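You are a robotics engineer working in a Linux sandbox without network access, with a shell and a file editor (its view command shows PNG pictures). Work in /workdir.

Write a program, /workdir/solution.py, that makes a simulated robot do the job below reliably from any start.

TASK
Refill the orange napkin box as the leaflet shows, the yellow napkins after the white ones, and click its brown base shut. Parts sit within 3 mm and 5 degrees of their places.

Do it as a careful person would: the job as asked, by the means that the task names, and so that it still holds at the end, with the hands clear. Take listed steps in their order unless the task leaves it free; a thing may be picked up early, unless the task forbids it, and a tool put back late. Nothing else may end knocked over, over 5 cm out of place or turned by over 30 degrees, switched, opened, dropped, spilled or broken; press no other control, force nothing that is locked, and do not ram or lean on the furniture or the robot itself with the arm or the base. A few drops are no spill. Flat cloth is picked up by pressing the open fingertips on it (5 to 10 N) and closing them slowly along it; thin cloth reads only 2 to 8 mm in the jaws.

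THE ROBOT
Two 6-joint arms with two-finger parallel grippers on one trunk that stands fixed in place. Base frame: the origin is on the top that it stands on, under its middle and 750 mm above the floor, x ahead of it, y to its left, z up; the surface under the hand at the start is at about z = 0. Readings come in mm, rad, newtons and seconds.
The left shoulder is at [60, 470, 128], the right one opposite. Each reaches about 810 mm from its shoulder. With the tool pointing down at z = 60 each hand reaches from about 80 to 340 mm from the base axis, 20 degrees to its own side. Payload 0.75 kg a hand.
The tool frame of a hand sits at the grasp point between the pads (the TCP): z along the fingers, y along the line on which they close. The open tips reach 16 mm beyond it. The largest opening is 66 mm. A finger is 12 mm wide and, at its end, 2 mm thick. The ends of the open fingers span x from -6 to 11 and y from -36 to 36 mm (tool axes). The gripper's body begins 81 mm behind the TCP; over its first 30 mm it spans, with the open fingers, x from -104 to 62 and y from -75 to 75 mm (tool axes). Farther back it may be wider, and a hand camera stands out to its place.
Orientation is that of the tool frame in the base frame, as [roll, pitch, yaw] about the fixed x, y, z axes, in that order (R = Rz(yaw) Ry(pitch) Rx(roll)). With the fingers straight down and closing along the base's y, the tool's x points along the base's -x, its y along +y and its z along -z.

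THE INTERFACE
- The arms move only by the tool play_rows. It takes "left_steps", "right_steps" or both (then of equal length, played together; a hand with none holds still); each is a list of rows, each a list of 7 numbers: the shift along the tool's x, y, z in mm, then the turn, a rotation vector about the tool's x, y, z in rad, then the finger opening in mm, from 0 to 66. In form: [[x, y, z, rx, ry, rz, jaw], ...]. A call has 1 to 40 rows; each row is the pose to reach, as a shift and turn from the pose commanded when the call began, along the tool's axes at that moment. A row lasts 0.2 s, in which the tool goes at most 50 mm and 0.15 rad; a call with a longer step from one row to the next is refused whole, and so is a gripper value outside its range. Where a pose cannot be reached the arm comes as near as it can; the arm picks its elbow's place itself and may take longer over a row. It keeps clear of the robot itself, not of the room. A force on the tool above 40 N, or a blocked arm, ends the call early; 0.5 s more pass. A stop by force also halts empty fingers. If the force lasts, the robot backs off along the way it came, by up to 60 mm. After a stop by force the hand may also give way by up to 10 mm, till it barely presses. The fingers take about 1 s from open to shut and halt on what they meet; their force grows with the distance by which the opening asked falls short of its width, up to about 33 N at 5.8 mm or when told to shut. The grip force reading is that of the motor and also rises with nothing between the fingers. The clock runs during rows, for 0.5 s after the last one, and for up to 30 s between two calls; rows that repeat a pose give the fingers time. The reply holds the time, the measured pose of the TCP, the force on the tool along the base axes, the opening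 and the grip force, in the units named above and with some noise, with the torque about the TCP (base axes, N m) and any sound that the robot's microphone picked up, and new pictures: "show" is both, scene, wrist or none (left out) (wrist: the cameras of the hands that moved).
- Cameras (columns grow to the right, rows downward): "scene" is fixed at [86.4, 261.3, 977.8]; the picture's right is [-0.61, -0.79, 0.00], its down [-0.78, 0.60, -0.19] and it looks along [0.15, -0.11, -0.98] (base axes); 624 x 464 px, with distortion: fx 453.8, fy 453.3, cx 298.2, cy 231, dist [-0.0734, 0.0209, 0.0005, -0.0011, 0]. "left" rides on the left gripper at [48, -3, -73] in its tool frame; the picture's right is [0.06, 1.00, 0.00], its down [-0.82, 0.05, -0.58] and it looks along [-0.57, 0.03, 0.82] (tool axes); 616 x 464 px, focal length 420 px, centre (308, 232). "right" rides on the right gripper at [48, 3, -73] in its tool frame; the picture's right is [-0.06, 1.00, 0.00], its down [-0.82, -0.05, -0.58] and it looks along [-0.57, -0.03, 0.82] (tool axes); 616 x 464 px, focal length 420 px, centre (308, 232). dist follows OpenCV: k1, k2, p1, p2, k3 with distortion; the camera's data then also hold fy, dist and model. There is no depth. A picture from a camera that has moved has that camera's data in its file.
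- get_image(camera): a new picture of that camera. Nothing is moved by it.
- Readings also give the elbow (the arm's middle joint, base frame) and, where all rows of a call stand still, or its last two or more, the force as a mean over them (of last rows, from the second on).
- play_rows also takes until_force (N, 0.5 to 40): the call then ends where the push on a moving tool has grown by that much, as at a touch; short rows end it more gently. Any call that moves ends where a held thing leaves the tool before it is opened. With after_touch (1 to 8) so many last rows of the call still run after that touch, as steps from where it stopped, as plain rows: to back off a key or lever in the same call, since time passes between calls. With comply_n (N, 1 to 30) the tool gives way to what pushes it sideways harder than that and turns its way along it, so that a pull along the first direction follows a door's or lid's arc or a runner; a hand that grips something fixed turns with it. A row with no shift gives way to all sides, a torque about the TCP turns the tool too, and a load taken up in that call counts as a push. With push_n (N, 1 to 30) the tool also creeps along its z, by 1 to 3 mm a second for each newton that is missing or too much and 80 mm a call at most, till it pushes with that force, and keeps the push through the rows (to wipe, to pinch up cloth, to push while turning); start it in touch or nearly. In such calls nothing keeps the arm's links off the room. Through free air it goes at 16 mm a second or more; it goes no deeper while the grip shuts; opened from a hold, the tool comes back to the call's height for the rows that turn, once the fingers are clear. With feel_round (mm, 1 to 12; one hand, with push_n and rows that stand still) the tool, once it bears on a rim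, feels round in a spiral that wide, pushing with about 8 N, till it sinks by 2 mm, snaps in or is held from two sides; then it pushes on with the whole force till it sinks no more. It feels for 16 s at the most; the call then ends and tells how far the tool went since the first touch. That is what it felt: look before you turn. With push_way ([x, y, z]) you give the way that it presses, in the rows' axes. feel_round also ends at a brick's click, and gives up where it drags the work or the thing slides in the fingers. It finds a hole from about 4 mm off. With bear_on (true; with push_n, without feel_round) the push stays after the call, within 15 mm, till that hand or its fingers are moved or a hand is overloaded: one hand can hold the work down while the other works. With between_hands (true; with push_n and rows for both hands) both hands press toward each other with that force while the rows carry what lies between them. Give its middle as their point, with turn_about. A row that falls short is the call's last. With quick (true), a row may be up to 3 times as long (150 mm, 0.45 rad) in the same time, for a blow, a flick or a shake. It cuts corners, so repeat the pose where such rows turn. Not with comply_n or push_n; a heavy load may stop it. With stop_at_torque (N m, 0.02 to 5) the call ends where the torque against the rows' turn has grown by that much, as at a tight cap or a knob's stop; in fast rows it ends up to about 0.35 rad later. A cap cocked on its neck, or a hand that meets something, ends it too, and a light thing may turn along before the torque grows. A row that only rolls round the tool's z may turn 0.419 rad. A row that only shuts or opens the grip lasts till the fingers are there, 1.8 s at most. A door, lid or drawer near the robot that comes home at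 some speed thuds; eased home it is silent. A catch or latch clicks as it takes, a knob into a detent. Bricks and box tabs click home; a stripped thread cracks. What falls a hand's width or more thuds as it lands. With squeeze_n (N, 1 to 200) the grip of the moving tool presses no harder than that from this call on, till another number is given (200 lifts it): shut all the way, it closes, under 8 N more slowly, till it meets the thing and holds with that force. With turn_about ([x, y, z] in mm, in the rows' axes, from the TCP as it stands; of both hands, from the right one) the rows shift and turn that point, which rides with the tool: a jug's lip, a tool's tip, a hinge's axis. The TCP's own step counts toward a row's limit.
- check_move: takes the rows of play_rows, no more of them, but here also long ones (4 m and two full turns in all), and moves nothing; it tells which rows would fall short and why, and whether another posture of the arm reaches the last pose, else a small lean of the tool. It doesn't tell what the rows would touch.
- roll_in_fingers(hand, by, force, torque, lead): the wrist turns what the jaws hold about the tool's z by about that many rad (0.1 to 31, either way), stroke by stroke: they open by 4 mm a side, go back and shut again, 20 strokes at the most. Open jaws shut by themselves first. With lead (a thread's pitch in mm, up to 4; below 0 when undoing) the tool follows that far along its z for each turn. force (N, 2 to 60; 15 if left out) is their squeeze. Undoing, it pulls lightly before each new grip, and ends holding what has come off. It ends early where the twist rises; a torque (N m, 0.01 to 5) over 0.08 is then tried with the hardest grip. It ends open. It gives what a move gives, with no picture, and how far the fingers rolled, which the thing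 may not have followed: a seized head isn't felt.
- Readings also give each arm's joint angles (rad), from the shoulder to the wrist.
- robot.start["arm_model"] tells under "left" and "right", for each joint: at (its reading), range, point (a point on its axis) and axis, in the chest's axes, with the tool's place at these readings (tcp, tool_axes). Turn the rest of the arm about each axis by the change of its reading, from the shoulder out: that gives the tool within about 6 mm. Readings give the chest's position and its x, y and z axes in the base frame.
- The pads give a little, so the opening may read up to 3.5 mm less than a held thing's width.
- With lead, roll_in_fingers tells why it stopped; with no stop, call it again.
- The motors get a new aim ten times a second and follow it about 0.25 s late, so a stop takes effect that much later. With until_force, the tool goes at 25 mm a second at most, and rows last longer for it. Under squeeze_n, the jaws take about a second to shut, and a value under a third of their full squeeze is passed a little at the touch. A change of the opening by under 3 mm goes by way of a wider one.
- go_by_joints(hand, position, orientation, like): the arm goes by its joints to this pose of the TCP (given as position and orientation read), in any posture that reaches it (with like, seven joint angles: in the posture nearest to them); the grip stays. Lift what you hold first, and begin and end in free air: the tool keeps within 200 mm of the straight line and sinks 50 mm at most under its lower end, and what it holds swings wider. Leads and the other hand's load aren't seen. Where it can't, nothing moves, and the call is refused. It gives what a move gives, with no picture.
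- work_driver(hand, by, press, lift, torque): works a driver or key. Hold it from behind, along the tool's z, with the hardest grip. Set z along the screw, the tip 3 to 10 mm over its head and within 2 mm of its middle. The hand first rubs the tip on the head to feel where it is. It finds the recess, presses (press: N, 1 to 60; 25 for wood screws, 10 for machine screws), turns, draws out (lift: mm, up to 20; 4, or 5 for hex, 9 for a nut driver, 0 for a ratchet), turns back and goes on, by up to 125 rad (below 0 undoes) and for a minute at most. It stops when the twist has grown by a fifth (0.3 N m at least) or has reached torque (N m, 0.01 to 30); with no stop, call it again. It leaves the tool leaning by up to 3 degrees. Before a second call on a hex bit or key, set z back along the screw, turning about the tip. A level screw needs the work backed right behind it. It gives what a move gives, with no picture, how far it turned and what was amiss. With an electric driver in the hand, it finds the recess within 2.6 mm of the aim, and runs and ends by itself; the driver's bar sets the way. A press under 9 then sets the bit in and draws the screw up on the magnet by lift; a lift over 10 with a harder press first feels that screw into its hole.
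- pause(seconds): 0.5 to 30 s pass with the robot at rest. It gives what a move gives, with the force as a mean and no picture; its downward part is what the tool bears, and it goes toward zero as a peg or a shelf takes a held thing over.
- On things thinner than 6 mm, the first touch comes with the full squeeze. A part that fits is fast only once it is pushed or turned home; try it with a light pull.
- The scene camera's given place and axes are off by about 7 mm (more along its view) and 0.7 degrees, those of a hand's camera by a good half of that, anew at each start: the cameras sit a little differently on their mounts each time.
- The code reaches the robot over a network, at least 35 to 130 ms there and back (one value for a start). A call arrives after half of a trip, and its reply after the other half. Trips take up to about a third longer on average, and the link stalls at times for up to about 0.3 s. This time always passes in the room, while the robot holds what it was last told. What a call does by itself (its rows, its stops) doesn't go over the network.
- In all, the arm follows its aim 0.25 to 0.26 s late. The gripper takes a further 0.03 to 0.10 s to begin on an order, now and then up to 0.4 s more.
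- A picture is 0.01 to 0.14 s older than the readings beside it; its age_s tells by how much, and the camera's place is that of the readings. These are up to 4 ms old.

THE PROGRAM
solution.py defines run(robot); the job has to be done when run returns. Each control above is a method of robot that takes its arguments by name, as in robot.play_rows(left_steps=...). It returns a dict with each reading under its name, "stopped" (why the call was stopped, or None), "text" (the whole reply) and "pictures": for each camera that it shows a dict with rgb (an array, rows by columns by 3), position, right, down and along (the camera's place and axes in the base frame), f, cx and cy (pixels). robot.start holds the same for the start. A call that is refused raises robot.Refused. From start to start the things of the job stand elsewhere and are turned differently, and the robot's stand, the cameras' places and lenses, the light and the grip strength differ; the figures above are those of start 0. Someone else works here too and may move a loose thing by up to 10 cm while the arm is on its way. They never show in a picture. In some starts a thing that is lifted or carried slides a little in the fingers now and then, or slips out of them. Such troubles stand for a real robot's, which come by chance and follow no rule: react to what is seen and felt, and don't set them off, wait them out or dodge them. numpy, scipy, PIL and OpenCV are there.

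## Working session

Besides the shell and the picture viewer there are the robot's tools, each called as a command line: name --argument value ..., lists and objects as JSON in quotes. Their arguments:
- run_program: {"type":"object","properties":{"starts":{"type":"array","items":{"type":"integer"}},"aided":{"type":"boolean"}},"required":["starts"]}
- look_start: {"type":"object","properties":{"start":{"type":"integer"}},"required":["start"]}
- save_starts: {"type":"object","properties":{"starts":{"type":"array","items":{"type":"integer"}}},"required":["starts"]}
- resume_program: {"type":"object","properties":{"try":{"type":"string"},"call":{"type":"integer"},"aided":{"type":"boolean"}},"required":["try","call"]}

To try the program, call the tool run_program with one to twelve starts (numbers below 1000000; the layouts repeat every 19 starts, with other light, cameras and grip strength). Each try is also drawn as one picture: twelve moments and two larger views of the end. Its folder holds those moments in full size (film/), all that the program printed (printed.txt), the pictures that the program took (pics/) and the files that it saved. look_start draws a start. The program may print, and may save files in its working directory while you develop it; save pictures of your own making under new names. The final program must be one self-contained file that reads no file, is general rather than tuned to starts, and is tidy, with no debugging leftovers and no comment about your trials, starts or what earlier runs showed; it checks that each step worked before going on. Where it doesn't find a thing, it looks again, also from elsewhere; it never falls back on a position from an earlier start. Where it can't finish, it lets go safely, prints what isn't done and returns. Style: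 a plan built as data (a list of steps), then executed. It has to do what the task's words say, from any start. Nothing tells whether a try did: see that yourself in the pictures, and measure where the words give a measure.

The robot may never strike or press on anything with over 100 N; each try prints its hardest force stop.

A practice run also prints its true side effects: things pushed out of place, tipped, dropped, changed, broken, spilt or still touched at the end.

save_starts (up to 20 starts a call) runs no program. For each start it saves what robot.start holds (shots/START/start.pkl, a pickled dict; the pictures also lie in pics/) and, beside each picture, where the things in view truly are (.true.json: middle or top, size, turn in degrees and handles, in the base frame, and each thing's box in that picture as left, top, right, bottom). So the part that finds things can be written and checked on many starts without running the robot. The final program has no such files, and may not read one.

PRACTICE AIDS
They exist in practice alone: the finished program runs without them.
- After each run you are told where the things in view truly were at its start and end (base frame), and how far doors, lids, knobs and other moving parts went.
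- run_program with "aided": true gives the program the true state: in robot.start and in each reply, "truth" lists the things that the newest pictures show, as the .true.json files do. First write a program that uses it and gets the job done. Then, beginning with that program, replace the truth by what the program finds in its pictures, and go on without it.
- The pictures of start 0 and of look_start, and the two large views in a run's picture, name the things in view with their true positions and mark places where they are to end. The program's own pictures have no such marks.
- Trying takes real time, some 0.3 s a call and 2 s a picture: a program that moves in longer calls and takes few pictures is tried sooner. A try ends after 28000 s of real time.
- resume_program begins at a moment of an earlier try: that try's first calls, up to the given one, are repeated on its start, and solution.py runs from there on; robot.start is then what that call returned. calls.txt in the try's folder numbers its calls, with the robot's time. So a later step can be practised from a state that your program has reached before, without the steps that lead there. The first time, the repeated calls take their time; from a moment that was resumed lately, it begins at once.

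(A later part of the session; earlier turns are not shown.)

```bash
cd /workdir && cat src/50_job.py
```

```text
# ---------------------------------------------------------------- the job

# The room that the right hand needs for its touches and that the left one may be in, in the box's frame.
TOUCH_SPACE = np.array([[x, y, z] for x in (-190, -90, 0) for y in (-110, 0, 110) for z in (100, 200, 300)])


class Job:
    """What is known of the scene, and the skills that all the steps share."""

    def __init__(self, robot):
        self.robot = robot
        self.left, self.right = Arm(robot, 'left'), Arm(robot, 'right')
        self.left.partner, self.right.partner = self.right, self.left
        self.room = self.box = None
        self.grip = None        # the left tool in the carried part's frame, as planned
        self.held = None        # the carried part in the left tool's frame, as seen
        self.way_back = None    # how to put the carried part down where it was
        self.setbacks = 0       # in the current step; each one changes the side from which the box is watched

    def holding(self):
        return self.left.jaw == 0 and self.left.width > 1

    # ------------------------------------------------------------ looking

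    def look_at(self, arm, target, elevation=55 * DEG):
        """Bring the open hand to where its camera has a point in view."""
        azimuth = np.arctan2(*(target - arm.chain.point[0])[1::-1])
        self.room.go(arm, [(looking(target, azimuth + a * DEG, elevation - e * DEG, 300), abs(a) / 100 + e / 25)
                           for e in (0, 15) for a in (0, 30, -30)])
        if arm.jaw not in (0, 66):
            arm.grip(66)

    def park(self, arm):
        """Move a hand out of the other's way and out of the scene camera's view of the work."""
        side = np.sign(arm.chain.point[0, 1])
        self.room.go(arm, [(looking(np.array([380, 430 * side, 60]), 0, 55 * DEG, 330), 0)])

    def from_above(self, shape, z, picture=None):
        """The pose of a level thing as the scene camera has it, roughly."""
        picture = picture or self.robot.get_image(camera='scene')['pictures']['scene']
        return levelled(hunt(View(picture), shape, np.array([280, 50, z]), (200, 360), [99, 99, 3, .01, .01, .2]).T)

    def sight(self, arm, shape, T, yaw_doubt=1.0):
        """Find a level thing near pose T with a hand's camera, and correct that arm's joint offsets by it."""
        view = arm.view()
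        fit = find_near(view, shape, T)
        if shape is BOX and fit.share < .65:
            covered = find_near(view, COVERED_BOX, T)
            dbg('covered', covered.share, covered.count, d6(gap(covered.T, T)))  #D
            if covered.merit > max(fit.merit + .1, .5):
                return levelled(squared_to(covered.T, yaw_of(T)))
        dbg('sight', arm.hand, fit.share, fit.count, d6(gap(fit.T, T)))  #D
        if fit.merit < .42:
            return None
        seen = squared_to(fit.T, yaw_of(T))
        if shape is LIFTER:
            return seen
        moved = np.linalg.norm(gap(seen, T)[:3]) > 45 or abs(gap(seen, T)[5]) > 10 * DEG
        return levelled(arm.learn_turn(seen, levelled(T), [.3 * DEG, .3 * DEG, 1.0 if moved else yaw_doubt]))

    def search(self, arm, shape, T, name, yaw_doubt=1.0):
        """Look for a thing where it should be, then where the scene camera suggests, then round about."""
        for aside in ((0, 0), None, (-70, 70), (70, 70), (70, -70), (-70, -70)):
            if aside is None:
                self.park(self.right)
                self.park(self.left)
            spot = self.from_above(shape, T[2, 3]) if aside is None else shift(*aside) @ T
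            self.look_at(arm, spot[:3, 3] + 20 * Z)
            found = self.sight(arm, shape, spot, yaw_doubt if aside == (0, 0) else 1.0)
            if found is not None:
                return found
        raise Trouble(f'the {name} is not to be seen')

    def survey(self):
        """Find the box and the base, on whose pedestal the refill board's frame is set."""
        picture = None if self.setbacks else self.robot.start['pictures']['scene']
        box, base = self.from_above(BOX, 0, picture), squared_to(self.from_above(BASE, PEDESTAL, picture), np.pi / 2)
        self.room = Room(shift(z=-base[2, 3]) @ base)
        for arm in (self.left, self.right):
            arm.rest()
        self.box = self.search(self.right, BOX, box, 'orange box', .8 * DEG)
        base = squared_to(self.search(self.left, BASE, base, 'brown base', .8 * DEG), np.pi / 2)
        self.room.board = shift(z=-PEDESTAL) @ base
        dbg('offsets', self.left.chain.offsets / DEG, self.right.chain.offsets / DEG)  #D

    def posts(self, box):
        """Poses for the right hand, across the box from the left one, and how much worse each is."""
        liked = (0, 20, -20)[self.setbacks % 3]
        return [(looking(place(box, RIM * Z), yaw_of(box) + np.pi + aside * DEG, elevation * DEG, distance),
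                 penalty + ((aside - liked) / 28) ** 2)
                for elevation, distance, penalty in ((36, 280, 1), (48, 280, 0), (36, 330, 1.6))
                for aside in range(-60, 61, 20)]

    def post(self, needed=NOTHING):
        """Post the right hand at the box, and make sure that the box still stands there."""
        self.room.go(self.right, self.posts(self.box), needed)
        if self.right.jaw < 66:
            self.right.grip(66)
        box = self.sight(self.right, BOX, self.box)
        if box is None or np.linalg.norm(gap(box, self.box)[:3] * [1, 1, 0]) > 35 or abs(gap(box, self.box)[5]) > .2:
            raise Trouble('the box is no longer where it was')
        self.box = box

    def watch(self, part):
        """The carried part's pose in the box's frame, as the right camera sees the two."""
        view = self.right.view()
        guess = self.left.tool @ self.held
        hand = hand_blocks(part.width), guess @ self.grip
        box = locate(view, BOX, around(self.box, yaws=(-3, 0, 3)), 50, [15, 15, .2, .003, .003, .1],
                     [(part.shape.solids, guess), hand], tries=2)
        hiding, doubt = near_walls(view, box.T) + [hand], [15, 15, 15, .1, .1, .1]
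        fit = locate(view, part.shape, around(guess, (-12, 0, 12), (-4, 0, 4), (-2, 2)), 70, doubt, hiding)
        # Down in the box too little shows to tell the depth, so there the arm's reading gives the height.
        seen, sunk = inv(box.T) @ fit.T, (inv(box.T) @ guess)[2, 3] < RIM - 8
        kept = locate(view, part.shape, [guess], 24, [1.2, 1.2, .1 if sunk else 1.2, .01, .01, .03], hiding)
        if kept.merit > fit.merit - .06 or not part.possible(seen) or (sunk and fit.T[2, 3] < guess[2, 3] + 6):
            fit = kept
        if fit.share < .45:
            slid = [hand[1] @ TIPS @ spin(Y, a * DEG) @ inv(TIPS) @ inv(self.grip) for a in range(-24, 25, 6)]
            other = locate(view, part.shape, [T for S in slid for T in around(S, (-12, 0, 12))], 70, doubt, hiding, 6)
            fit = other if other.merit > fit.merit and part.possible(inv(box.T) @ other.T) else fit
        dbg('  watch', box.share, box.count, d6(gap(box.T, self.box)), '|', fit.share, fit.count, d6(gap(fit.T, guess)))  #D
        if box.share < .4 or fit.share < .35 or not self.holding():
            raise Trouble(f'lost sight of the {part.name} or the box')
        self.box, self.held = box.T, inv(self.left.tool) @ fit.T
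        return inv(self.box) @ fit.T

    def measure(self, part):
        """The pose, in the box's frame, of a part that lies in or on the box; None if it is not there."""
        view = self.right.view()
        home = shift(z=part.floor)
        doubt = [15, 15, 2, .01, .01, .1]
        box = locate(view, BOX, around(self.box, yaws=(-3, 0, 3)), 50, doubt, [(part.shape.solids, self.box @ home)]).T
        walls = near_walls(view, box)
        fit = locate(view, part.shape, [box @ home], 12, part.play, walls)
        if fit.share < .8:
            free = locate(view, part.shape, [box @ T for T in part.askew], 44, [9, 9, 9, .1, .1, .1], walls)
            flat = refine(view, part.shape, free.T, part.play, walls, squared_to(box @ home, yaw_of(free.T)), (3, 2, 2))
            fit = max(fit, flat, key=lambda f: f.merit * part.possible(inv(box) @ f.T))
            if free.merit > fit.merit + .1 and part.possible(inv(box) @ free.T) and not part.flat(inv(box) @ free.T):
                fit = free
        box = refine(view, BOX, box, doubt, [(part.shape.solids, fit.T)], reaches=(4, 3, 2, 2))
        dbg('MEASURE', box.share, fit.share, fit.count, d6(gap(inv(box.T) @ fit.T, home)), 'box moved', d6(gap(box.T, self.box)))  #D
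        dbg_truth('wad', 'lifter', 'brown')  #D
        if box.share < .4:
            raise Trouble('the box is no longer where it was')
        self.box = box.T
        seen = squared_to(inv(box.T) @ fit.T, 0)
        return seen if fit.share > .55 and part.possible(seen) else None

    # ------------------------------------------------------------ carrying a part into the box

    def choose(self, part, grips, sources=()):
        """The easiest grip and side of the box. Gives the part's pose at the pick and the postures at both ends."""
        plans = []
        sides = [(box, min(self.room.rate(self.right, [T])[0] + worse for T, worse in self.posts(box)[:7]))
                 for box in quarters(self.box) if box[1, 0] < .4]
        for grip, penalty in grips:
            picks = [(*self.room.rate(self.left, part.way_out(T @ grip)), T) for T in sources]
            for box, watching in sides:
                cost, last = self.room.rate(self.left, [box @ T @ grip for T in part.way_in])
                cost += penalty + min(watching, 8)
                plans += [(cost + more + .4 * np.abs(last - first).max(), grip, box, source, first, last)
                          for more, first, source in picks or [(0, self.left.q, None)]]
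        cost, self.grip, self.box, source, first, last = min(plans, key=lambda plan: plan[0])
        dbg('choose', cost, (first / DEG).round(), (last / DEG).round(), 'side', yaw_of(self.box) / DEG)  #D
        if cost > 25:
            raise Trouble(f'the left arm cannot bring the {part.name} to the box')
        return source, first, last

    def peek(self, part, source, q):
        """A close look at a part, with the hand turned as it will grip."""
        self.room.travel(self.left, part.way_out(source @ self.grip)[0], q, part.clear)
        return self.left.view()

    def pinch(self, part, approach, lift):
        """Shut the fingers on a part and lift it."""
        self.left.grip(0)
        dbg('width', self.left.width)  #D
        if abs(self.left.width - part.width) > 4.5:
            self.left.grip(part.gape)
            self.left.move(approach)
            raise Trouble(f'the fingers missed the {part.name}')
        part.touched = True
        self.held, self.way_back = inv(self.grip), (part, self.left.q, self.left.tool, approach, lift)
        self.left.move(*lift)

    def tool_for(self, goal):
        """The left tool's pose that puts the carried part at that pose in the box's frame."""
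        return self.box @ goal @ inv(self.held)

    def steer(self, part, goal, within):
        """Move the carried part in free air till it is seen at that pose in the box's frame."""
        for _ in range(5):
            self.left.settle(self.tool_for(goal))
            miss = gap(self.watch(part), goal)
            dbg('steer miss', d6(miss))  #D
            if np.linalg.norm(miss * [.7, 1, .4, 40, 40, 40]) < within:
                return
        if np.linalg.norm(miss[:2]) > 2.5 * within:
            raise Trouble(f'the {part.name} does not come to rest over the box')

    def lower(self, part, mouth, rest, within):
        """Lower the part into the box; where it arrives off its place, lift it and aim again."""
        self.steer(part, mouth, 1.8)
        for attempt in range(6):
            self.left.move(self.tool_for(rest), free=False, pace=.5)
            held, seen = self.held, self.watch(part)
            miss = gap(seen, rest)
            dbg('rest miss', d6(miss))  #D
            if miss[2] > 8:
                self.held = held
                self.left.move(self.tool_for(mouth), free=False)
                self.steer(part, mouth, 1.5)
            elif np.linalg.norm(miss[:2] / within) < 1 + .25 * attempt or attempt == 5:
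                return seen
            else:
                self.left.move(self.tool_for(shift(z=10) @ rest), free=False, pace=.5)
        raise Trouble(f'the {part.name} does not go down into the box')

    def load(self, part):
        """Bring a part to its place in the box, from wherever an earlier attempt has left it."""
        left = self.left
        if not self.holding() and part.touched:
            self.post()
            if self.measure(part) is not None:
                return part.straighten(self)
        if self.holding():
            source, first, last = self.choose(part, [(self.grip, 0)])
        else:
            if left.jaw < 66:
                left.grip(66)
            source, first, last = self.choose(part, part.grips, part.find(self))
        self.post(np.vstack([left.body(last, place(inv(self.grip), part.corners)), left.body(first)]))
        if source is not None:
            part.pick(self, source, first)
        self.room.travel(left, self.tool_for(part.way_in[0]), last, part.clear, place(self.held, part.corners))
        self.watch(part)
        part.insert(self)
        part.straighten(self)

    # ------------------------------------------------------------ the right hand's touches

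    def touch(self, start, act):
        """Bring the shut right fingertips over a point of the box, do something there, and go back to watch."""
        right, post = self.right, self.right.tool
        if self.room.crowding(self.left.body(self.left.q), place(self.box, TOUCH_SPACE)):
            self.park(self.left)

        def tips(point):
            return pose(post[:3, :3], place(self.box, point)) @ inv(TIPS)
        above = tips(np.r_[start[:2], RIM + 60])
        right.move(above, jaw=5)
        right.settle(tips(start), 2)
        act(right, tips)
        right.move(pose(post[:3, :3], np.r_[right.tool[:2, 3], above[2, 3]]), free=False)
        right.settle(post, jaw=66)

    def dab(self, at, by, depth):
        """Drag what lies at a point along by that much, under a light touch."""
        def act(right, tips):
            give = right.chain.tool(right.q)[1][:3] @ right.wind_up()
            lean = shift(*give * depth / -give[2])
            right.move(tips(at), lean @ tips(at), free=False)
            dbg('  dab', by, lean[:3, 3], right.reply['right_contact_force'])  #D
            right.move(lean @ tips(at + by), tips(at + by), tips(at + by + 12 * Z), free=False, pace=.6)
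        self.touch(at + 10 * Z, act)

    def shove(self, side, start, end, height):
        """Push inward from one side of the box, between two distances from its middle."""
        def act(right, tips):
            right.move(tips(side * start + height * Z), pace=.5)
            right.move(tips(side * end + height * Z), free=False, pace=.3)
            right.move(tips(side * (end + 8) + (height + 8) * Z), free=False)
        self.touch(side * start + (height + 23) * Z, act)

    def click(self, base):
        """Press the base's middle, harder each time, till it snaps."""
        def act(right, tips):
            right.move(tips((RIM + 1) * Z), free=False, pace=.5)
            for force in (16, 23, 30):
                right.press(force)
                dbg('  press', force, right.reply['right_contact_force'], d6(gap(right.tool, tips((RIM + 3.5) * Z))))  #D
                if 'snap' in right.heard and force > 20:
                    break
        if self.setbacks:
            self.post()
            base.straighten(self)
        self.touch((RIM + 16) * Z, act)
        seen = self.measure(base)
        if seen is None or not base.home(self, seen, 0) or ('snap' not in self.right.heard and seen[2, 3] > RIM + .5):
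            raise Trouble('the base did not snap in')

    # ------------------------------------------------------------ setbacks, and the end

    def rise(self):
        """Lift both hands out of the work; an empty one first draws back along its fingers."""
        for arm in (self.right, self.left):
            arm.rest()
            T = arm.tool
            if T[2, 3] < 150:
                T = T @ shift(z=-25) if arm is self.left and arm.jaw else T
                arm.move(T, shift(z=min(80, 165 - T[2, 3])) @ T, free=False)

    def recover(self):
        """Clear the hands and find the box anew."""
        self.rise()
        if self.box is not None:
            self.park(self.left)
            self.box = squared_to(self.search(self.right, BOX, levelled(self.box), 'orange box'), yaw_of(self.box))

    def let_go(self):
        """Put a part that is still in the hand back where it came from."""
        self.rise()
        if self.way_back and self.holding():
            part, q, grasp, approach, lift = self.way_back
            self.room.travel(self.left, lift[-1], q, part.clear, place(self.held, part.corners))
            self.left.move(*lift[-2::-1], grasp, free=False)
            self.left.grip(part.gape)
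            self.left.move(approach)
            self.rise()

    def withdraw(self):
        self.park(self.left)
        self.park(self.right)
```

```bash
cd /workdir && cat src/60_parts.py src/70_plan.py
```

```text
# ---------------------------------------------------------------- the parts

def pinches(at, leans, penalty):
    """Grips from the side on a flat part's edge: the tool in the part's frame, and how much worse each is."""
    return [(shift(*at) @ spin(Z, lean * DEG) @ pose(axes(X, side * Y)) @ inv(TIPS), penalty * abs(lean) / 20)
            for lean in leans for side in (1, -1)]


class Part:
    """A square part whose underside is to lie at height `floor` in the box.

    `way_in` are its poses in the box's frame from hovering to letting go, `way_out` gives the tool's poses
    from the close look to the grasp. `width` is the jaws' reading on it, `gape` their opening beside it,
    `clear` the height at which it travels, and `knob` where it can be shoved: how far out and how high.
    Each kind of part knows how to `find` it (its possible poses), `pick` it up and `insert` it.
    """
    play = [5, 5, .3, .01, .01, .1]     # how far it may be off when it lies flat
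    slack = 1.7                         # how far off the middle it is left alone

    def __init__(self, name, shape, floor, half, thick):
        self.name, self.shape, self.floor, self.half, self.thick = name, shape, floor, half, thick
        self.touched = False
        self.arrears = None     # what the nudges so far have left undone
        self.corners = list(product((-half, 0, half), (-half, 0, half), (0, thick)))
        self.askew = [shift(z=RIM)] + [T @ shift(INSIDE - 6, 0, floor) @ spin(Y, a * DEG) @ shift(x=-half)
                                       for T in quarters(np.eye(4)) for a in (8, 16, 24, 32)]

    def possible(self, seen):
        """Whether the part can be there without sticking in the box's walls or in what lies below it."""
        sunk = np.array([p for p in place(seen, self.corners) if p[2] < RIM - 8]).reshape(-1, 3)
        return (np.abs(sunk[:, :2]) < INSIDE + 4).all() and (sunk[:, 2] > self.floor + self.corners[0][2] - 5).all()

    def flat(self, seen):
        return tilt_of(seen) < 3 * DEG and abs(seen[2, 3] - self.floor) < 3

    def offsets(self, job, seen):
        """How far off the box's middle this part lies, and any part that moves with it."""
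        return seen[None, :3, 3] * [1, 1, 0]

    def home(self, job, seen, attempt):
        """Whether the part lies in its place."""
        return self.flat(seen) and np.linalg.norm(self.offsets(job, seen), axis=1).max() < self.slack + .15 * attempt

    def nudge(self, job, seen, side, attempt):
        """Bring the part toward the middle, or shove it off the rim on that side."""
        edge, (reach, height) = place(seen, side * self.half), self.knob
        if self.flat(seen):
            off = self.offsets(job, seen).mean(0)
            self.arrears = np.zeros(3) if self.arrears is None else np.clip(self.arrears + .6 * off, -4, 4)
            self.centre(job, seen, off, self.arrears @ unit(off), attempt)
        elif edge[2] < RIM - 4:
            job.dab(place(seen, side * 12 + self.thick * Z), -2 * side, 4 + attempt)
        else:
            face = place(seen, side * reach + height * Z)
            job.shove(side, side @ face + 14, side @ (face - edge) + INSIDE + 1 - attempt, max(face[2], RIM + 4))

    def straighten(self, job):
        """Nudge the part till it lies flat in the middle of the box."""
        for attempt in range(6):
            seen = job.measure(self)
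            if seen is None:
                raise Trouble(f'the {self.name} is not in the box')
            if self.home(job, seen, attempt):
                return
            if attempt < 5:
                self.nudge(job, seen, max((X, -X, Y, -Y), key=lambda side: side @ place(seen, -40 * Z)), attempt)
        raise Trouble(f'the {self.name} does not lie flat in the middle of the box')


class Wad(Part):
    """Pinched by its top edge in the rack, stood aslant at the box's far wall and let down on the lower finger."""
    width, gape, clear, knob = 12.7, 36, 130, (WAD_HALF, 5)
    grips = pinches((19 - WAD_HALF, 0, WAD_THICK / 2), (0, 20, -20), .6)

    def __init__(self, tone, layer, below=None):
        # At the box the top face shows, and from aside a flank; in the rack the whole outline does.
        shape = Shape(tone).block(WAD_HALF - .3, 0, WAD_THICK, top=.7, kind=CREASE)
        for side, x in product((Y, -Y), np.linspace(-49, 49, 26)):
            shape.add(side * (WAD_HALF - 1) + [x, 0, .7], X, side, -Z, .7)
        super().__init__(tone + ' wad', shape, FLOOR + layer * WAD_THICK, WAD_HALF, WAD_THICK)
        self.outline = Shape('pale' if tone == 'white' else tone).block(WAD_HALF, 0, WAD_THICK, .7, .7, .7)
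        self.below, self.offset, self.stagger = below, None, None
        slope, from_wall = ((40, 13), (31, 9), (23, 6))[layer]
        self.rest, self.last = shift(z=1.5) @ self.leaning(50, 13), self.leaning(slope, from_wall)
        self.way_in = [shift(z=RIM + 25 - self.floor) @ self.rest, self.rest]

    def leaning(self, slope, from_wall):
        return shift(INSIDE - from_wall, -.35, self.floor) @ spin(Y, slope * DEG) @ shift(x=-WAD_HALF)

    def way_out(self, grasp):
        return [grasp @ shift(55, 0, -108), grasp]

    def find(self, job):
        board = job.room.board
        for aside in (0, -60, 60):
            job.look_at(job.left, place(board, RACK_MIDDLE + [aside, 0, 60]), 65 * DEG)
            slots = [board @ shift(RACK_MIDDLE[0] + x) @ STANDING for x in range(-96, 97, 12)]
            fit = locate(job.left.view(), self.outline, slots, 40, [20, 20, 6, .02, .02, .1], [(RACK, board)], 6)
            dbg('rack', fit.share, fit.count, place(inv(board), place(fit.T, Z * 7)))  #D
            if fit.share > .35:
                slot = level(*place(fit.T, WAD_THICK / 2 * Z)[:2], 0, yaw_of(board))
                return [T @ STANDING for T in quarters(slot)[::2]]
        raise Trouble(f'no {self.name} stands in the rack')

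    def pick(self, job, source, q):
        fit = locate(job.peek(self, source, q), self.outline, around(source, (-8, 0, 8), (-4, 0, 4)), 45,
                     [15, 15, 6, .01, .01, .1], [(RACK, job.room.board)])
        dbg('wad', fit.share, fit.count, d6(gap(fit.T, source)))  #D
        if fit.share < .35:
            raise Trouble(f'the {self.name} is no longer where it was')
        grasp = fit.T @ job.grip
        job.left.settle(shift(z=31) @ grasp, 3, jaw=self.gape)
        job.left.move(grasp)
        job.pinch(self, shift(z=31) @ grasp, [shift(z=120) @ grasp])

    def insert(self, job):
        seen = job.lower(self, shift(z=RIM + 3 - self.floor) @ self.rest, self.rest, [2, .7])
        # The finger stays steeper than the wad, so drawing it out does not drag the wad onto the rim.
        left, back, edge = job.left, -(job.box @ self.rest)[:3, 0], -WAD_HALF * X
        down = place(self.last, edge) - place(seen, edge) + seen[:3, 2] * (40 - self.width) / 2
        T = shift(*job.box[:3, :3] @ (down * [1, 0, 1])) @ left.tool
        left.grip(40)
        left.move(T, pace=.4, free=False)
        left.move(shift(*back * 32) @ T, pace=.5, free=False)
        left.move(shift(*back * 75) @ T)

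    def offsets(self, job, seen):
        """Wads land by the near wall. The second drags the first along, so the first is centred together with it."""
        R = job.box[:3, :3]
        self.offset = R @ seen[:3, 3] * [1, 1, 0]
        if self.floor == FLOOR:
            return self.offset[None] @ R + 2 * X
        if self.stagger is None:
            self.stagger = self.below.offset - self.offset if self.below else np.zeros(3)
        return np.array([self.offset, self.offset + self.stagger]) @ R

    def centre(self, job, seen, off, farther, attempt):
        job.dab(place(seen, self.thick * Z), -off - unit(off) * (1 + farther), 3.5 + .5 * attempt)


class Lifter(Part):
    """Pinched by its ring and set down level."""
    width, gape, clear, knob = 44, 64, 85, (RING, 8)
    grips = [(shift(z=6.5) @ spin(Z, yaw * DEG) @ spin(Y, -lean * DEG) @ pose(axes(-Z, -X)) @ inv(TIPS),
              abs(yaw) / 50 + abs(lean - 25) / 12) for lean in (25, 12, 38, 50) for yaw in (0, 22, -22)]

    def __init__(self):
        super().__init__('lifter plate', LIFTER, FLOOR + 3 * WAD_THICK, 52, 2)
        self.way_in = [shift(z=RIM + 25), shift(-.8, 0, self.floor + 1)]

    def way_out(self, grasp):
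        return [grasp @ shift(24, 0, -64), grasp]

    def find(self, job):
        return quarters(job.search(job.left, LIFTER, job.room.board @ shift(135, 0, BOARD), self.name))

    def pick(self, job, source, q):
        fit = locate(job.peek(self, source, q), LIFTER, around(source, (-5, 0, 5), (-3, 0, 3)), 50,
                     [15, 15, 6, .05, .05, .1])
        dbg('lifter', fit.share, fit.count, d6(gap(fit.T, source)))  #D
        if fit.share < .4:
            raise Trouble(f'the {self.name} is no longer where it was')
        grasp, board = fit.T @ job.grip, job.room.board
        job.left.settle(shift(z=22) @ grasp, 2.5)
        job.left.move(grasp)
        away = board[:3, 0] * max(0, 145 - place(inv(board), fit.T[:3, 3])[0])      # from under the base
        job.pinch(self, shift(z=22) @ grasp, [shift(*step) @ grasp for step in (8 * Z, away + 8 * Z, away + 70 * Z)])

    def insert(self, job):
        job.lower(self, shift(z=RIM + 7), self.way_in[1], [1.3, 1.3])
        left = job.left
        left.grip(self.gape)
        T, homeward = left.tool, unit((left.chain.point[0] - left.tool[:3, 3]) * [1, 1, 0])
        left.move(shift(z=30) @ T, pace=.6)
        left.move(shift(*homeward * 80 + 65 * Z) @ T)

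    def centre(self, job, seen, off, farther, attempt):
        """Push the ring from within: a dab would drag the wads along."""
        job.shove(unit(off), np.linalg.norm(off), -12 - farther, self.floor + 9.5)


class Base(Part):
    """Pinched by an edge, hooked into the box's far corner aslant, let down on the rim and shoved home."""
    width, gape, clear = 11, 66, 90
    slope, depth = 20 * DEG, 13
    grips = pinches((depth - FLANGE, 0, -2.2), (0, 20, -20), 1)
    play = [5, 5, 5, .1, .1, .1]

    def __init__(self):
        super().__init__('brown base', BASE, RIM, FLANGE, 3.5)
        self.way_in = [self.hooked(-4, -3, 30, 4), self.hooked(0, 0, -4, 0), self.hooked(-45, 0, -21, 0)]
        self.corners = [[x, y, -SKIRT_DEPTH] for x, y in product((-SKIRT, 0, SKIRT), repeat=2)]
        self.askew = [shift(z=RIM + 8)] + [T @ shift(z=RIM + 4.5) @ spin(Y, a * DEG)
                                           for T in quarters(np.eye(4)) for a in (4.5, 9)]

    def hooked(self, x, y, z, roll):
        """The base aslant, with its skirt's far left corner that far from the box's inner corner at the rim."""
        return (shift(INSIDE + x, INSIDE + y, RIM + z) @ spin(X, -roll * DEG) @ spin(Y, self.slope)
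                @ shift(-SKIRT, -SKIRT, SKIRT_DEPTH))

    def tipped(self, T, steeper=0.0):
        """From its pose on the pedestal, the base's pose once the lower finger has tipped it up."""
        return (T @ shift(self.depth - 2 - FLANGE, 0, -SKIRT_DEPTH - 3) @ spin(Y, self.slope + steeper)
                @ shift(FLANGE - self.depth, 0, 35.2))

    def way_out(self, grasp):
        return [shift(z=45) @ grasp @ shift(55, 0, -50), grasp]

    def find(self, job):
        lying = job.search(job.left, BASE, job.room.board @ shift(z=PEDESTAL), self.name)
        return [self.tipped(T) for T in quarters(lying)]

    def pick(self, job, source, q):
        left, lying = job.left, source @ inv(self.tipped(np.eye(4)))
        fit = locate(job.peek(self, source, q), BASE, around(lying, (-8, 0, 8), (-4, 0, 4), (-2, 2)), 70,
                     [20, 20, 10, .05, .05, .1])
        dbg('base', fit.share, fit.count, d6(gap(fit.T, lying)))  #D
        if fit.share < .45:
            raise Trouble(f'the {self.name} is no longer where it was')
        lying = levelled(left.learn_turn(fit.T, lying, [.3 * DEG, .3 * DEG, 1]))
        # The finger goes under the skirt lower and steeper than it grips, which keeps the hand's rail off the board.
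        grasp, under = self.tipped(lying) @ job.grip, shift(z=-3) @ self.tipped(lying, 5 * DEG) @ job.grip
        approach = shift(*lying[:3, 0] * -28) @ under
        left.settle(approach, 2.5)
        left.move(under, grasp)
        job.pinch(self, approach, [shift(z=70) @ grasp])

    def insert(self, job):
        left = job.left
        job.steer(self, self.hooked(-5, -3, 8, 4), 1.8)
        for goal in ((-5, -3, -4, 4), (-5, 1.5, -4, 4), (-5, 0, -4, 0), (-.5, 0, -4, 0)):
            left.move(job.tool_for(self.hooked(*goal)), free=False)
            job.watch(self)
        # The skirt catches on the lower finger: draw both back till the finger can sink beside the box.
        left.grip(56)
        T, back = left.tool, -job.box[:3, 0]
        left.move(shift(*back * 19) @ T, pace=.4, free=False)
        # Steeper about that finger, the hand's rail passes over the pedestal.
        finger = shift(*(T @ TIPS)[:3, 3] - 28 * Z)
        T = finger @ spin(job.box[:3, 1], 6 * DEG) @ inv(finger) @ T
        left.move(shift(*back * 19 - 17 * Z) @ T, pace=.4, jaw=62, free=False)
        left.move(shift(*back * 45 - 17 * Z) @ T, pace=.4, free=False)
        left.move(shift(*back * 60 + 60 * Z) @ T)

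    def home(self, job, seen, attempt):
        return np.abs(seen[:2, 3]).max() < 2 and seen[2, 3] < RIM + 3 and tilt_of(seen) < 2 * DEG

    def nudge(self, job, seen, side, attempt):
        """Shove the base from the side where it overhangs, so that its skirt drops into the box."""
        job.shove(side, FLANGE + 14 + max(0, side @ seen[:3, 3]), FLANGE + 5.5 - attempt, RIM + 1)


# ---------------------------------------------------------------- the plan

ATTEMPTS = 4


def make_plan():
    """The steps in the leaflet's order: what each is to achieve, the skill that does it, and on which part."""
    first, base = Wad('white', 0), Base()
    return [
        ('find the orange box and the refill board', Job.survey),
        ('lay the first white wad in the box', Job.load, first),
        ('lay the second white wad in the box', Job.load, Wad('white', 1, below=first)),
        ('lay the yellow wad in the box', Job.load, Wad('yellow', 2)),
        ('lay the lifter plate on the wads', Job.load, Lifter()),
        ('set the brown base on the box', Job.load, base),
        ('click the base shut', Job.click, base),
        ('move the hands clear', Job.withdraw),
    ]


def attempt(job, goal, skill, *parts):
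    """Carry out one step, starting afresh from what is seen after each setback."""
    for setbacks in range(ATTEMPTS):
        job.setbacks = setbacks
        try:
            if setbacks:
                job.recover()
            dbg('STEP', goal)  #D
            skill(job, *parts)
            return True
        except (Trouble, job.robot.Refused) as trouble:
            dbg('TROUBLE', trouble)  #D
            print(f'{goal}: {trouble}')
    return False


def run(robot):
    job, plan = Job(robot), make_plan()
    for done, step in enumerate(plan):
        if not attempt(job, *step):
            try:
                job.let_go()
            except (Trouble, robot.Refused) as trouble:
                print(f'could not clear the hands: {trouble}')
            print('Not done:', '; '.join(step[0] for step in plan[done:]))
            return
    print('The box is refilled and its base is shut.')
```

```bash
cd /workdir && python3 dev/dabs.py 028 027; cat runs/028_start421/printed.txt | head -40
```

```text
first 4 by 3.0 moved 0.8  shortfall sd 0.6  box 1.3 left 2.9 corr with Fz -0.11
second 25 by 3.2 moved 1.3  shortfall sd 1.1  box 0.9 left 1.7 corr with Fz -0.48
yellow 10 by 3.3 moved 1.9  shortfall sd 0.8  box 0.8 left 1.2 corr with Fz -0.68
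409 first #1 by 3.3 depth 3.5 Fz 6.2 moved 0.5 box 0.9 left 3.7
409 first #2 by 4.0 depth 4.0 Fz 8.6 moved 1.3 box 1.7 left 2.6
409 second #1 by 4.1 depth 3.5 Fz 7.3 moved 1.1 box 0.9 left 2.6
409 second #2 by 4.1 depth 4.0 Fz 2.7 moved 0.1 box 0.2 left 2.4
409 second #3 by 5.2 depth 4.5 Fz 3.9 moved 1.8 box 1.3 left 0.4
410 second #1 by 3.7 depth 3.5 Fz 6.9 moved 0.6 box 0.9 left 1.9
410 second #2 by 4.4 depth 4.0 Fz 5.8 moved 3.0 box 0.5 left 1.1
414 second #1 by 3.7 depth 3.5 Fz 3.6 moved 0.4 box 0.8 left 1.9
414 second #2 by 5.2 depth 4.0 Fz 7.8 moved 0.7 box 0.9 left 1.3
414 second #3 by 6.1 depth 4.5 Fz 6.4 moved 1.9 box 0.1 left 0.6
415 second #1 by 3.4 depth 3.5 Fz 7.4 moved 3.9 box 0.5 left 1.3
415 second #2 by 3.5 depth 4.0 Fz 8.9 moved 1.9 box 1.2 left 0.8
416 second #1 by 3.9 depth 3.5 Fz 4.4 moved 0.2 box 0.9 left 2.9
416 second #2 by 5.5 depth 4.0 Fz 5.7 moved 1.0 box 1.0 left 1.9
416 second #3 by 5.7 depth 4.5 Fz 8.4 moved 3.0 box 0.6 left 1.2
419 second #1 by 3.4 depth 3.5 Fz 7.0 moved 4.2 box 1.9 left 2.8
419 second #2 by 4.1 depth 4.0 Fz 8.1 moved 0.8 box 0.8 left 2.2
419 second #3 by 4.1 depth 4.5 Fz 8.9 moved 1.3 box 1.8 left 1.1
420 second #1 by 3.8 depth 3.5 Fz 3.1 moved 0.7 box 0.6 left 2.0
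420 second #2 by 4.4 depth 4.0 Fz 2.9 moved 0.9 box 0.6 left 1.1
421 second #1 by 2.3 depth 3.5 Fz 6.8 moved 0.3 box 0.2 left 2.6
421 second #2 by 2.8 depth 4.0 Fz 8.5 moved 1.7 box 0.4 left 2.7
421 second #3 by 1.5 depth 4.5 Fz 7.5 moved 0.3 box 1.2 left 2.7
421 second #4 by 1.7 depth 5.0 Fz 9.0 moved 0.3 box 0.6 left 2.5
421 second #5 by 1.8 depth 5.5 Fz 11.5 moved 0.3 box 0.3 left 2.3
421 second #1 by 1.5 depth 3.5 Fz 9.8 moved 0.4 box 0.6 left 2.2
421 second #2 by 1.4 depth 4.0 Fz 7.1 moved 0.0 box 0.1 left 2.3
421 second #3 by 2.0 depth 4.5 Fz 9.9 moved 0.3 box 0.4 left 2.2
421 second #4 by 0.9 depth 5.0 Fz 9.9 moved 0.1 box 0.5 left 2.4
421 second #5 by 2.2 depth 5.5 Fz 13.3 moved 0.0 box 1.3 left 2.4
304 second #1 by 3.3 depth 3.5 Fz 5.4 moved 0.6 box 1.2 left 2.3
304 second #2 by 3.2 depth 4.0 Fz 6.9 moved 2.5 box 0.7 left 0.3
400 second #1 by 2.6 depth 3.5 Fz 6.7 moved 0.5 box 1.4 left 1.1
400 second #2 by 2.6 depth 4.0 Fz 8.4 moved 2.0 box 1.6 left 0.9
401 second #1 by 2.7 depth 3.5 Fz 3.9 moved 0.6 box 0.7 left 1.9
401 second #2 by 2.7 depth 4.0 Fz 5.6 moved 1.9 box 0.4 left 0.2
403 second #1 by 2.4 depth 3.5 Fz 3.0 moved 0.6 box 0.5 left 1.2
403 second #2 by 2.4 depth 4.0 Fz 5.7 moved -0.1 box 0.4 left 1.3
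403 second #3 by 3.0 depth 4.5 Fz 5.1 moved 1.2 box 0.6 left 0.3
404 second #1 by 3.0 depth 3.5 Fz 5.9 moved 0.7 box 1.2 left 2.5
404 second #2 by 3.0 depth 4.0 Fz 8.2 moved 1.0 box 0.4 left 1.6
413 second #1 by 3.3 depth 3.5 Fz 3.1 moved 0.1 box 0.8 left 3.2
413 second #2 by 3.8 depth 4.0 Fz 6.9 moved 1.9 box 1.4 left 1.3
417 second #1 by 3.1 depth 3.5 Fz 4.8 moved 1.5 box 0.8 left 1.2
417 second #2 by 2.3 depth 4.0 Fz 5.5 moved 1.7 box 0.7 left 0.8
lay the second white wad in the box: the white wad does not lie flat in the middle of the box
The box is refilled and its base is shut.
```

```bash
cd /workdir && grep -nE "STEP|MEASURE|truth|dab|TROUBLE|wad" runs/028_start421/dbg.txt | sed -n 1,90p | cut -c1-220
```

```text
3:[0] STEP find the orange box and the refill board
15:[8] STEP lay the first white wad in the box
27:[17] wad 0.86 94.99 [-0.2  0.8 -0.7] [ 0.3 -0.1 -0. ]
68:[51] MEASURE 0.91 1.0 60.0 [-2.4 -0.4  0. ] [-0.   0.  -0.1] box moved [-0.1  0.1 -0. ] [ 0. -0. -0.]
69:[51]    truth white napkin wad rel [-2.  2.  9.] yaw 0.0 tilt 0 box [222.0, -143.0, 30.0] -146.0
70:[51] STEP lay the second white wad in the box
82:[62] wad 0.82 78.34 [ 0.2  0.9 -3.7] [ 0.3  0.  -0. ]
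112:[88] MEASURE 0.85 1.0 64.0 [-2.7  1.1 -0. ] [-0.   0.   0.2] box moved [-0.  -0.  -0.2] [-0.2  0.2 -0. ]
113:[88]    truth white napkin wad rel [-2.  2.  9.] yaw 0.0 tilt 0 box [222.0, -143.0, 30.0] -146.0
114:[88]    truth white napkin wad rel [ 3.  1. 23.] yaw 0.0 tilt 0 box [222.0, -143.0, 30.0] -146.0
121:[94]   dab [ 2.   1.1 -0. ] [-1.  -2.4 -3.5] [1.1, 1.1, 6.8]
125:[98] MEASURE 0.85 1.0 64.0 [-2.4  1.1 -0. ] [-0.   0.   0.2] box moved [ 0.1  0.2 -0.1] [-0. -0.  0.]
126:[98]    truth white napkin wad rel [-2.  1.  9.] yaw 0.0 tilt 0 box [222.0, -142.0, 30.0] -146.0
127:[98]    truth white napkin wad rel [ 3.  0. 23.] yaw 0.0 tilt 0 box [222.0, -142.0, 30.0] -146.0
131:[101]   dab [ 2.2  1.7 -0. ] [-1.2 -2.8 -4. ] [-1.1, 4.0, 8.5]
135:[105] MEASURE 0.84 1.0 64.0 [-1.3  2.4 -0. ] [-0.1  0.   0.2] box moved [ 0.4  0.2 -0.1] [-0.1  0.   0.1]
136:[105]    truth white napkin wad rel [-3.  0.  9.] yaw 0.0 tilt 0 box [223.0, -142.0, 30.0] -146.0
137:[105]    truth white napkin wad rel [ 2. -1. 23.] yaw 0.0 tilt 0 box [223.0, -142.0, 30.0] -146.0
141:[108]   dab [-0.5 -1.4  0. ] [-1.3 -3.1 -4.5] [0.3, 1.2, 7.5]
145:[112] MEASURE 0.85 1.0 64.0 [-1.6  2.2 -0. ] [-0.   0.   0.1] box moved [0.3 1.2 0.2] [ 0.1 -0.   0.1]
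146:[112]    truth white napkin wad rel [-3.  0.  9.] yaw 0.0 tilt 0 box [223.0, -141.0, 30.0] -146.0
147:[112]    truth white napkin wad rel [ 3. -1. 23.] yaw 0.0 tilt 0 box [223.0, -141.0, 30.0] -146.0
151:[115]   dab [ 0.3 -1.7  0. ] [-1.5 -3.4 -5. ] [-0.6, -0.3, 9.0]
155:[119] MEASURE 0.84 1.0 64.0 [-1.7  1.9 -0. ] [-0.   0.   0.2] box moved [ 0.3  0.5 -0.2] [ 0.1  0.1 -0.1]
156:[119]    truth white napkin wad rel [-3.  0.  9.] yaw 0.0 tilt 0 box [223.0, -141.0, 30.0] -146.0
157:[119]    truth white napkin wad rel [ 3.  0. 23.] yaw 0.0 tilt 0 box [223.0, -141.0, 30.0] -146.0
161:[122]   dab [ 1.4 -1.1 -0. ] [-1.6 -3.7 -5.5] [1.0, 3.8, 11.5]
165:[126] MEASURE 0.85 1.0 64.0 [-1.4  1.8 -0. ] [-0.   0.   0.2] box moved [-0.3 -0.1  0.2] [-0.  -0.   0.1]
166:[126]    truth white napkin wad rel [-3.  0.  9.] yaw 0.0 tilt 0 box [223.0, -141.0, 30.0] -146.0
167:[126]    truth white napkin wad rel [ 2.  0. 23.] yaw 0.0 tilt 0 box [223.0, -141.0, 30.0] -146.0
168:[126] TROUBLE the white wad does not lie flat in the middle of the box
178:[134] STEP lay the second white wad in the box
183:[138] MEASURE 0.96 0.99 92.0 [-1.6  1.8 -0.1] [ 0.2 -0.   0. ] box moved [ 0.  -0.  -0.1] [ 0.1  0.1 -0. ]
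184:[138]    truth white napkin wad rel [-3.  0.  9.] yaw 0.0 tilt 0 box [223.0, -141.0, 30.0] -146.0
185:[138]    truth white napkin wad rel [ 2.  0. 23.] yaw 0.0 tilt 0 box [223.0, -141.0, 30.0] -146.0
186:[139] MEASURE 0.96 0.99 92.0 [-1.6  1.8 -0. ] [ 0.2 -0.1  0.1] box moved [ 0.  -0.1 -0. ] [-0.1 -0.  -0. ]
187:[139]    truth white napkin wad rel [-3.  0.  9.] yaw 0.0 tilt 0 box [223.0, -141.0, 30.0] -146.0
188:[139]    truth white napkin wad rel [ 2.  0. 23.] yaw 0.0 tilt 0 box [223.0, -141.0, 30.0] -146.0
192:[142]   dab [ 0.4 -1.4 -0. ] [-1.1 -2.1 -3.5] [1.2, 2.2, 9.8]
196:[146] MEASURE 0.94 0.97 90.0 [-1.7  1.4 -0.1] [ 0.3 -0.  -0. ] box moved [-0.5  0.3  0.4] [0.1 0.2 0. ]
197:[146]    truth white napkin wad rel [-4. -1.  9.] yaw 0.0 tilt 0 box [223.0, -140.0, 30.0] -146.0
198:[146]    truth white napkin wad rel [ 2. -1. 23.] yaw 0.0 tilt 0 box [223.0, -140.0, 30.0] -146.0
202:[149]   dab [0.6 1.3 0. ] [-1.2 -2.4 -4. ] [1.1, 2.9, 7.1]
206:[153] MEASURE 0.97 0.99 92.0 [-1.8  1.5 -0. ] [ 0.1 -0.1  0.1] box moved [ 0.1  0.1 -0.6] [-0.2 -0.1 -0.1]
207:[153]    truth white napkin wad rel [-3.  0.  9.] yaw 0.0 tilt 0 box [223.0, -140.0, 30.0] -146.0
208:[153]    truth white napkin wad rel [ 2. -1. 23.] yaw 0.0 tilt 0 box [223.0, -140.0, 30.0] -146.0
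212:[156]   dab [ 1.5  1.3 -0. ] [-1.4 -2.7 -4.5] [1.7, 1.2, 9.9]
216:[160] MEASURE 0.98 1.0 93.0 [-1.5  1.6 -0.1] [ 0.1 -0.   0.1] box moved [ 0.3 -0.2  0.5] [-0.1 -0.   0. ]
217:[160]    truth white napkin wad rel [-3.  0.  9.] yaw 0.0 tilt 0 box [223.0, -140.0, 30.0] -146.0
218:[160]    truth white napkin wad rel [ 2. -1. 23.] yaw 0.0 tilt 0 box [223.0, -140.0, 30.0] -146.0
222:[163]   dab [-0.4  0.8  0. ] [-1.5 -3.  -5. ] [-0.3, -1.5, 9.9]
226:[167] MEASURE 0.96 1.0 93.0 [-1.9  1.5 -0.1] [ 0.1 -0.1  0.1] box moved [ 0.   0.5 -0. ] [ 0.1 -0.1 -0. ]
227:[167]    truth white napkin wad rel [-3.  0.  9.] yaw 0.0 tilt 0 box [223.0, -140.0, 30.0] -146.0
228:[167]    truth white napkin wad rel [ 2.  0. 23.] yaw 0.0 tilt 0 box [223.0, -140.0, 30.0] -146.0
232:[170]   dab [ 1.7  1.4 -0. ] [-1.7 -3.2 -5.5] [-1.1, -1.1, 13.3]
236:[174] MEASURE 0.96 1.0 93.0 [-1.9  1.5 -0.1] [ 0.  -0.   0.1] box moved [-0.6 -1.2  0. ] [-0.1  0.   0. ]
237:[174]    truth white napkin wad rel [-4.  0.  9.] yaw 0.0 tilt 0 box [223.0, -141.0, 30.0] -146.0
238:[174]    truth white napkin wad rel [ 2.  0. 23.] yaw 0.0 tilt 0 box [223.0, -141.0, 30.0] -146.0
239:[174] STEP lay the yellow wad in the box
251:[184] wad 0.95 62.71 [-3.6  3.8 -4.8] [ 0. -0. -0.]
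272:[204] MEASURE 1.0 1.0 71.0 [-0. -1. -0.] [ 0.1 -0.   0.4] box moved [ 0.2  0.1 -0.4] [ 0.  0. -0.]
273:[204]    truth white napkin wad rel [-4.  0.  9.] yaw 0.0 tilt 0 box [223.0, -141.0, 30.0] -146.0
274:[204]    truth white napkin wad rel [ 2.  0. 23.] yaw 0.0 tilt 0 box [223.0, -141.0, 30.0] -146.0
275:[204]    truth yellow napkin wad rel [-1.  1. 37.] yaw 0.0 tilt 0 box [223.0, -141.0, 30.0] -146.0
276:[204] STEP lay the lifter plate on the wads
308:[234] MEASURE 0.87 0.92 132.85 [-1.2  0.1 -0.1] [-0.   0.8 -0.4] box moved [ 0.2 -0.3 -0.6] [-0.7 -0.4  0. ]
309:[234]    truth white napkin wad rel [-4.  0.  9.] yaw 0.0 tilt 0 box [223.0, -141.0, 30.0] -146.0
310:[234]    truth white napkin wad rel [ 2.  0. 23.] yaw 0.0 tilt 0 box [223.0, -141.0, 30.0] -146.0
311:[234]    truth yellow napkin wad rel [-1.  1. 37.] yaw 0.0 tilt 0 box [223.0, -141.0, 30.0] -146.0
312:[234]    truth lifter plate rel [-1.  1. 51.] yaw 0.0 tilt 0 box [223.0, -141.0, 30.0] -146.0
313:[234] STEP set the brown base on the box
349:[270] MEASURE 1.0 0.92 198.0 [-0.4  0.1  0.5] [ 0.3  0.1 -0.1] box moved [-0.1 -0.   0.5] [ 0.1 -0.   0. ]
350:[270]    truth white napkin wad rel [-3.  0.  9.] yaw 0.0 tilt 0 box [222.0, -141.0, 30.0] -146.0
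351:[270]    truth white napkin wad rel [ 3.  0. 23.] yaw 0.0 tilt 0 box [222.0, -141.0, 30.0] -146.0
352:[270]    truth yellow napkin wad rel [ 0.  1. 37.] yaw 0.0 tilt 0 box [222.0, -141.0, 30.0] -146.0
353:[270]    truth lifter plate rel [ 0.  1. 51.] yaw -1.0 tilt 0 box [222.0, -141.0, 30.0] -146.0
354:[270]    truth brown snap base rel [ 1.  0. 60.] yaw 0.0 tilt 0 box [222.0, -141.0, 30.0] -146.0
355:[270] STEP click the base shut
368:[282] MEASURE 1.0 0.81 175.0 [-0.4  0.  -0.8] [ 0.2 -0.2 -0.1] box moved [ 0.2 -1.1  0.2] [-0.  -0.1  0. ]
369:[282]    truth white napkin wad rel [-3.  0.  9.] yaw 0.0 tilt 0 box [222.0, -142.0, 30.0] -146.0
370:[282]    truth white napkin wad rel [ 3.  0. 23.] yaw 0.0 tilt 0 box [222.0, -142.0, 30.0] -146.0
371:[282]    truth yellow napkin wad rel [ 0.  1. 37.] yaw 0.0 tilt 0 box [222.0, -142.0, 30.0] -146.0
372:[282]    truth lifter plate rel [ 0.  1. 51.] yaw 0.0 tilt 0 box [222.0, -142.0, 30.0] -146.0
373:[282]    truth brown snap base rel [ 0.  0. 58.] yaw 0.0 tilt 0 box [222.0, -142.0, 30.0] -146.0
374:[282] STEP move the hands clear
```

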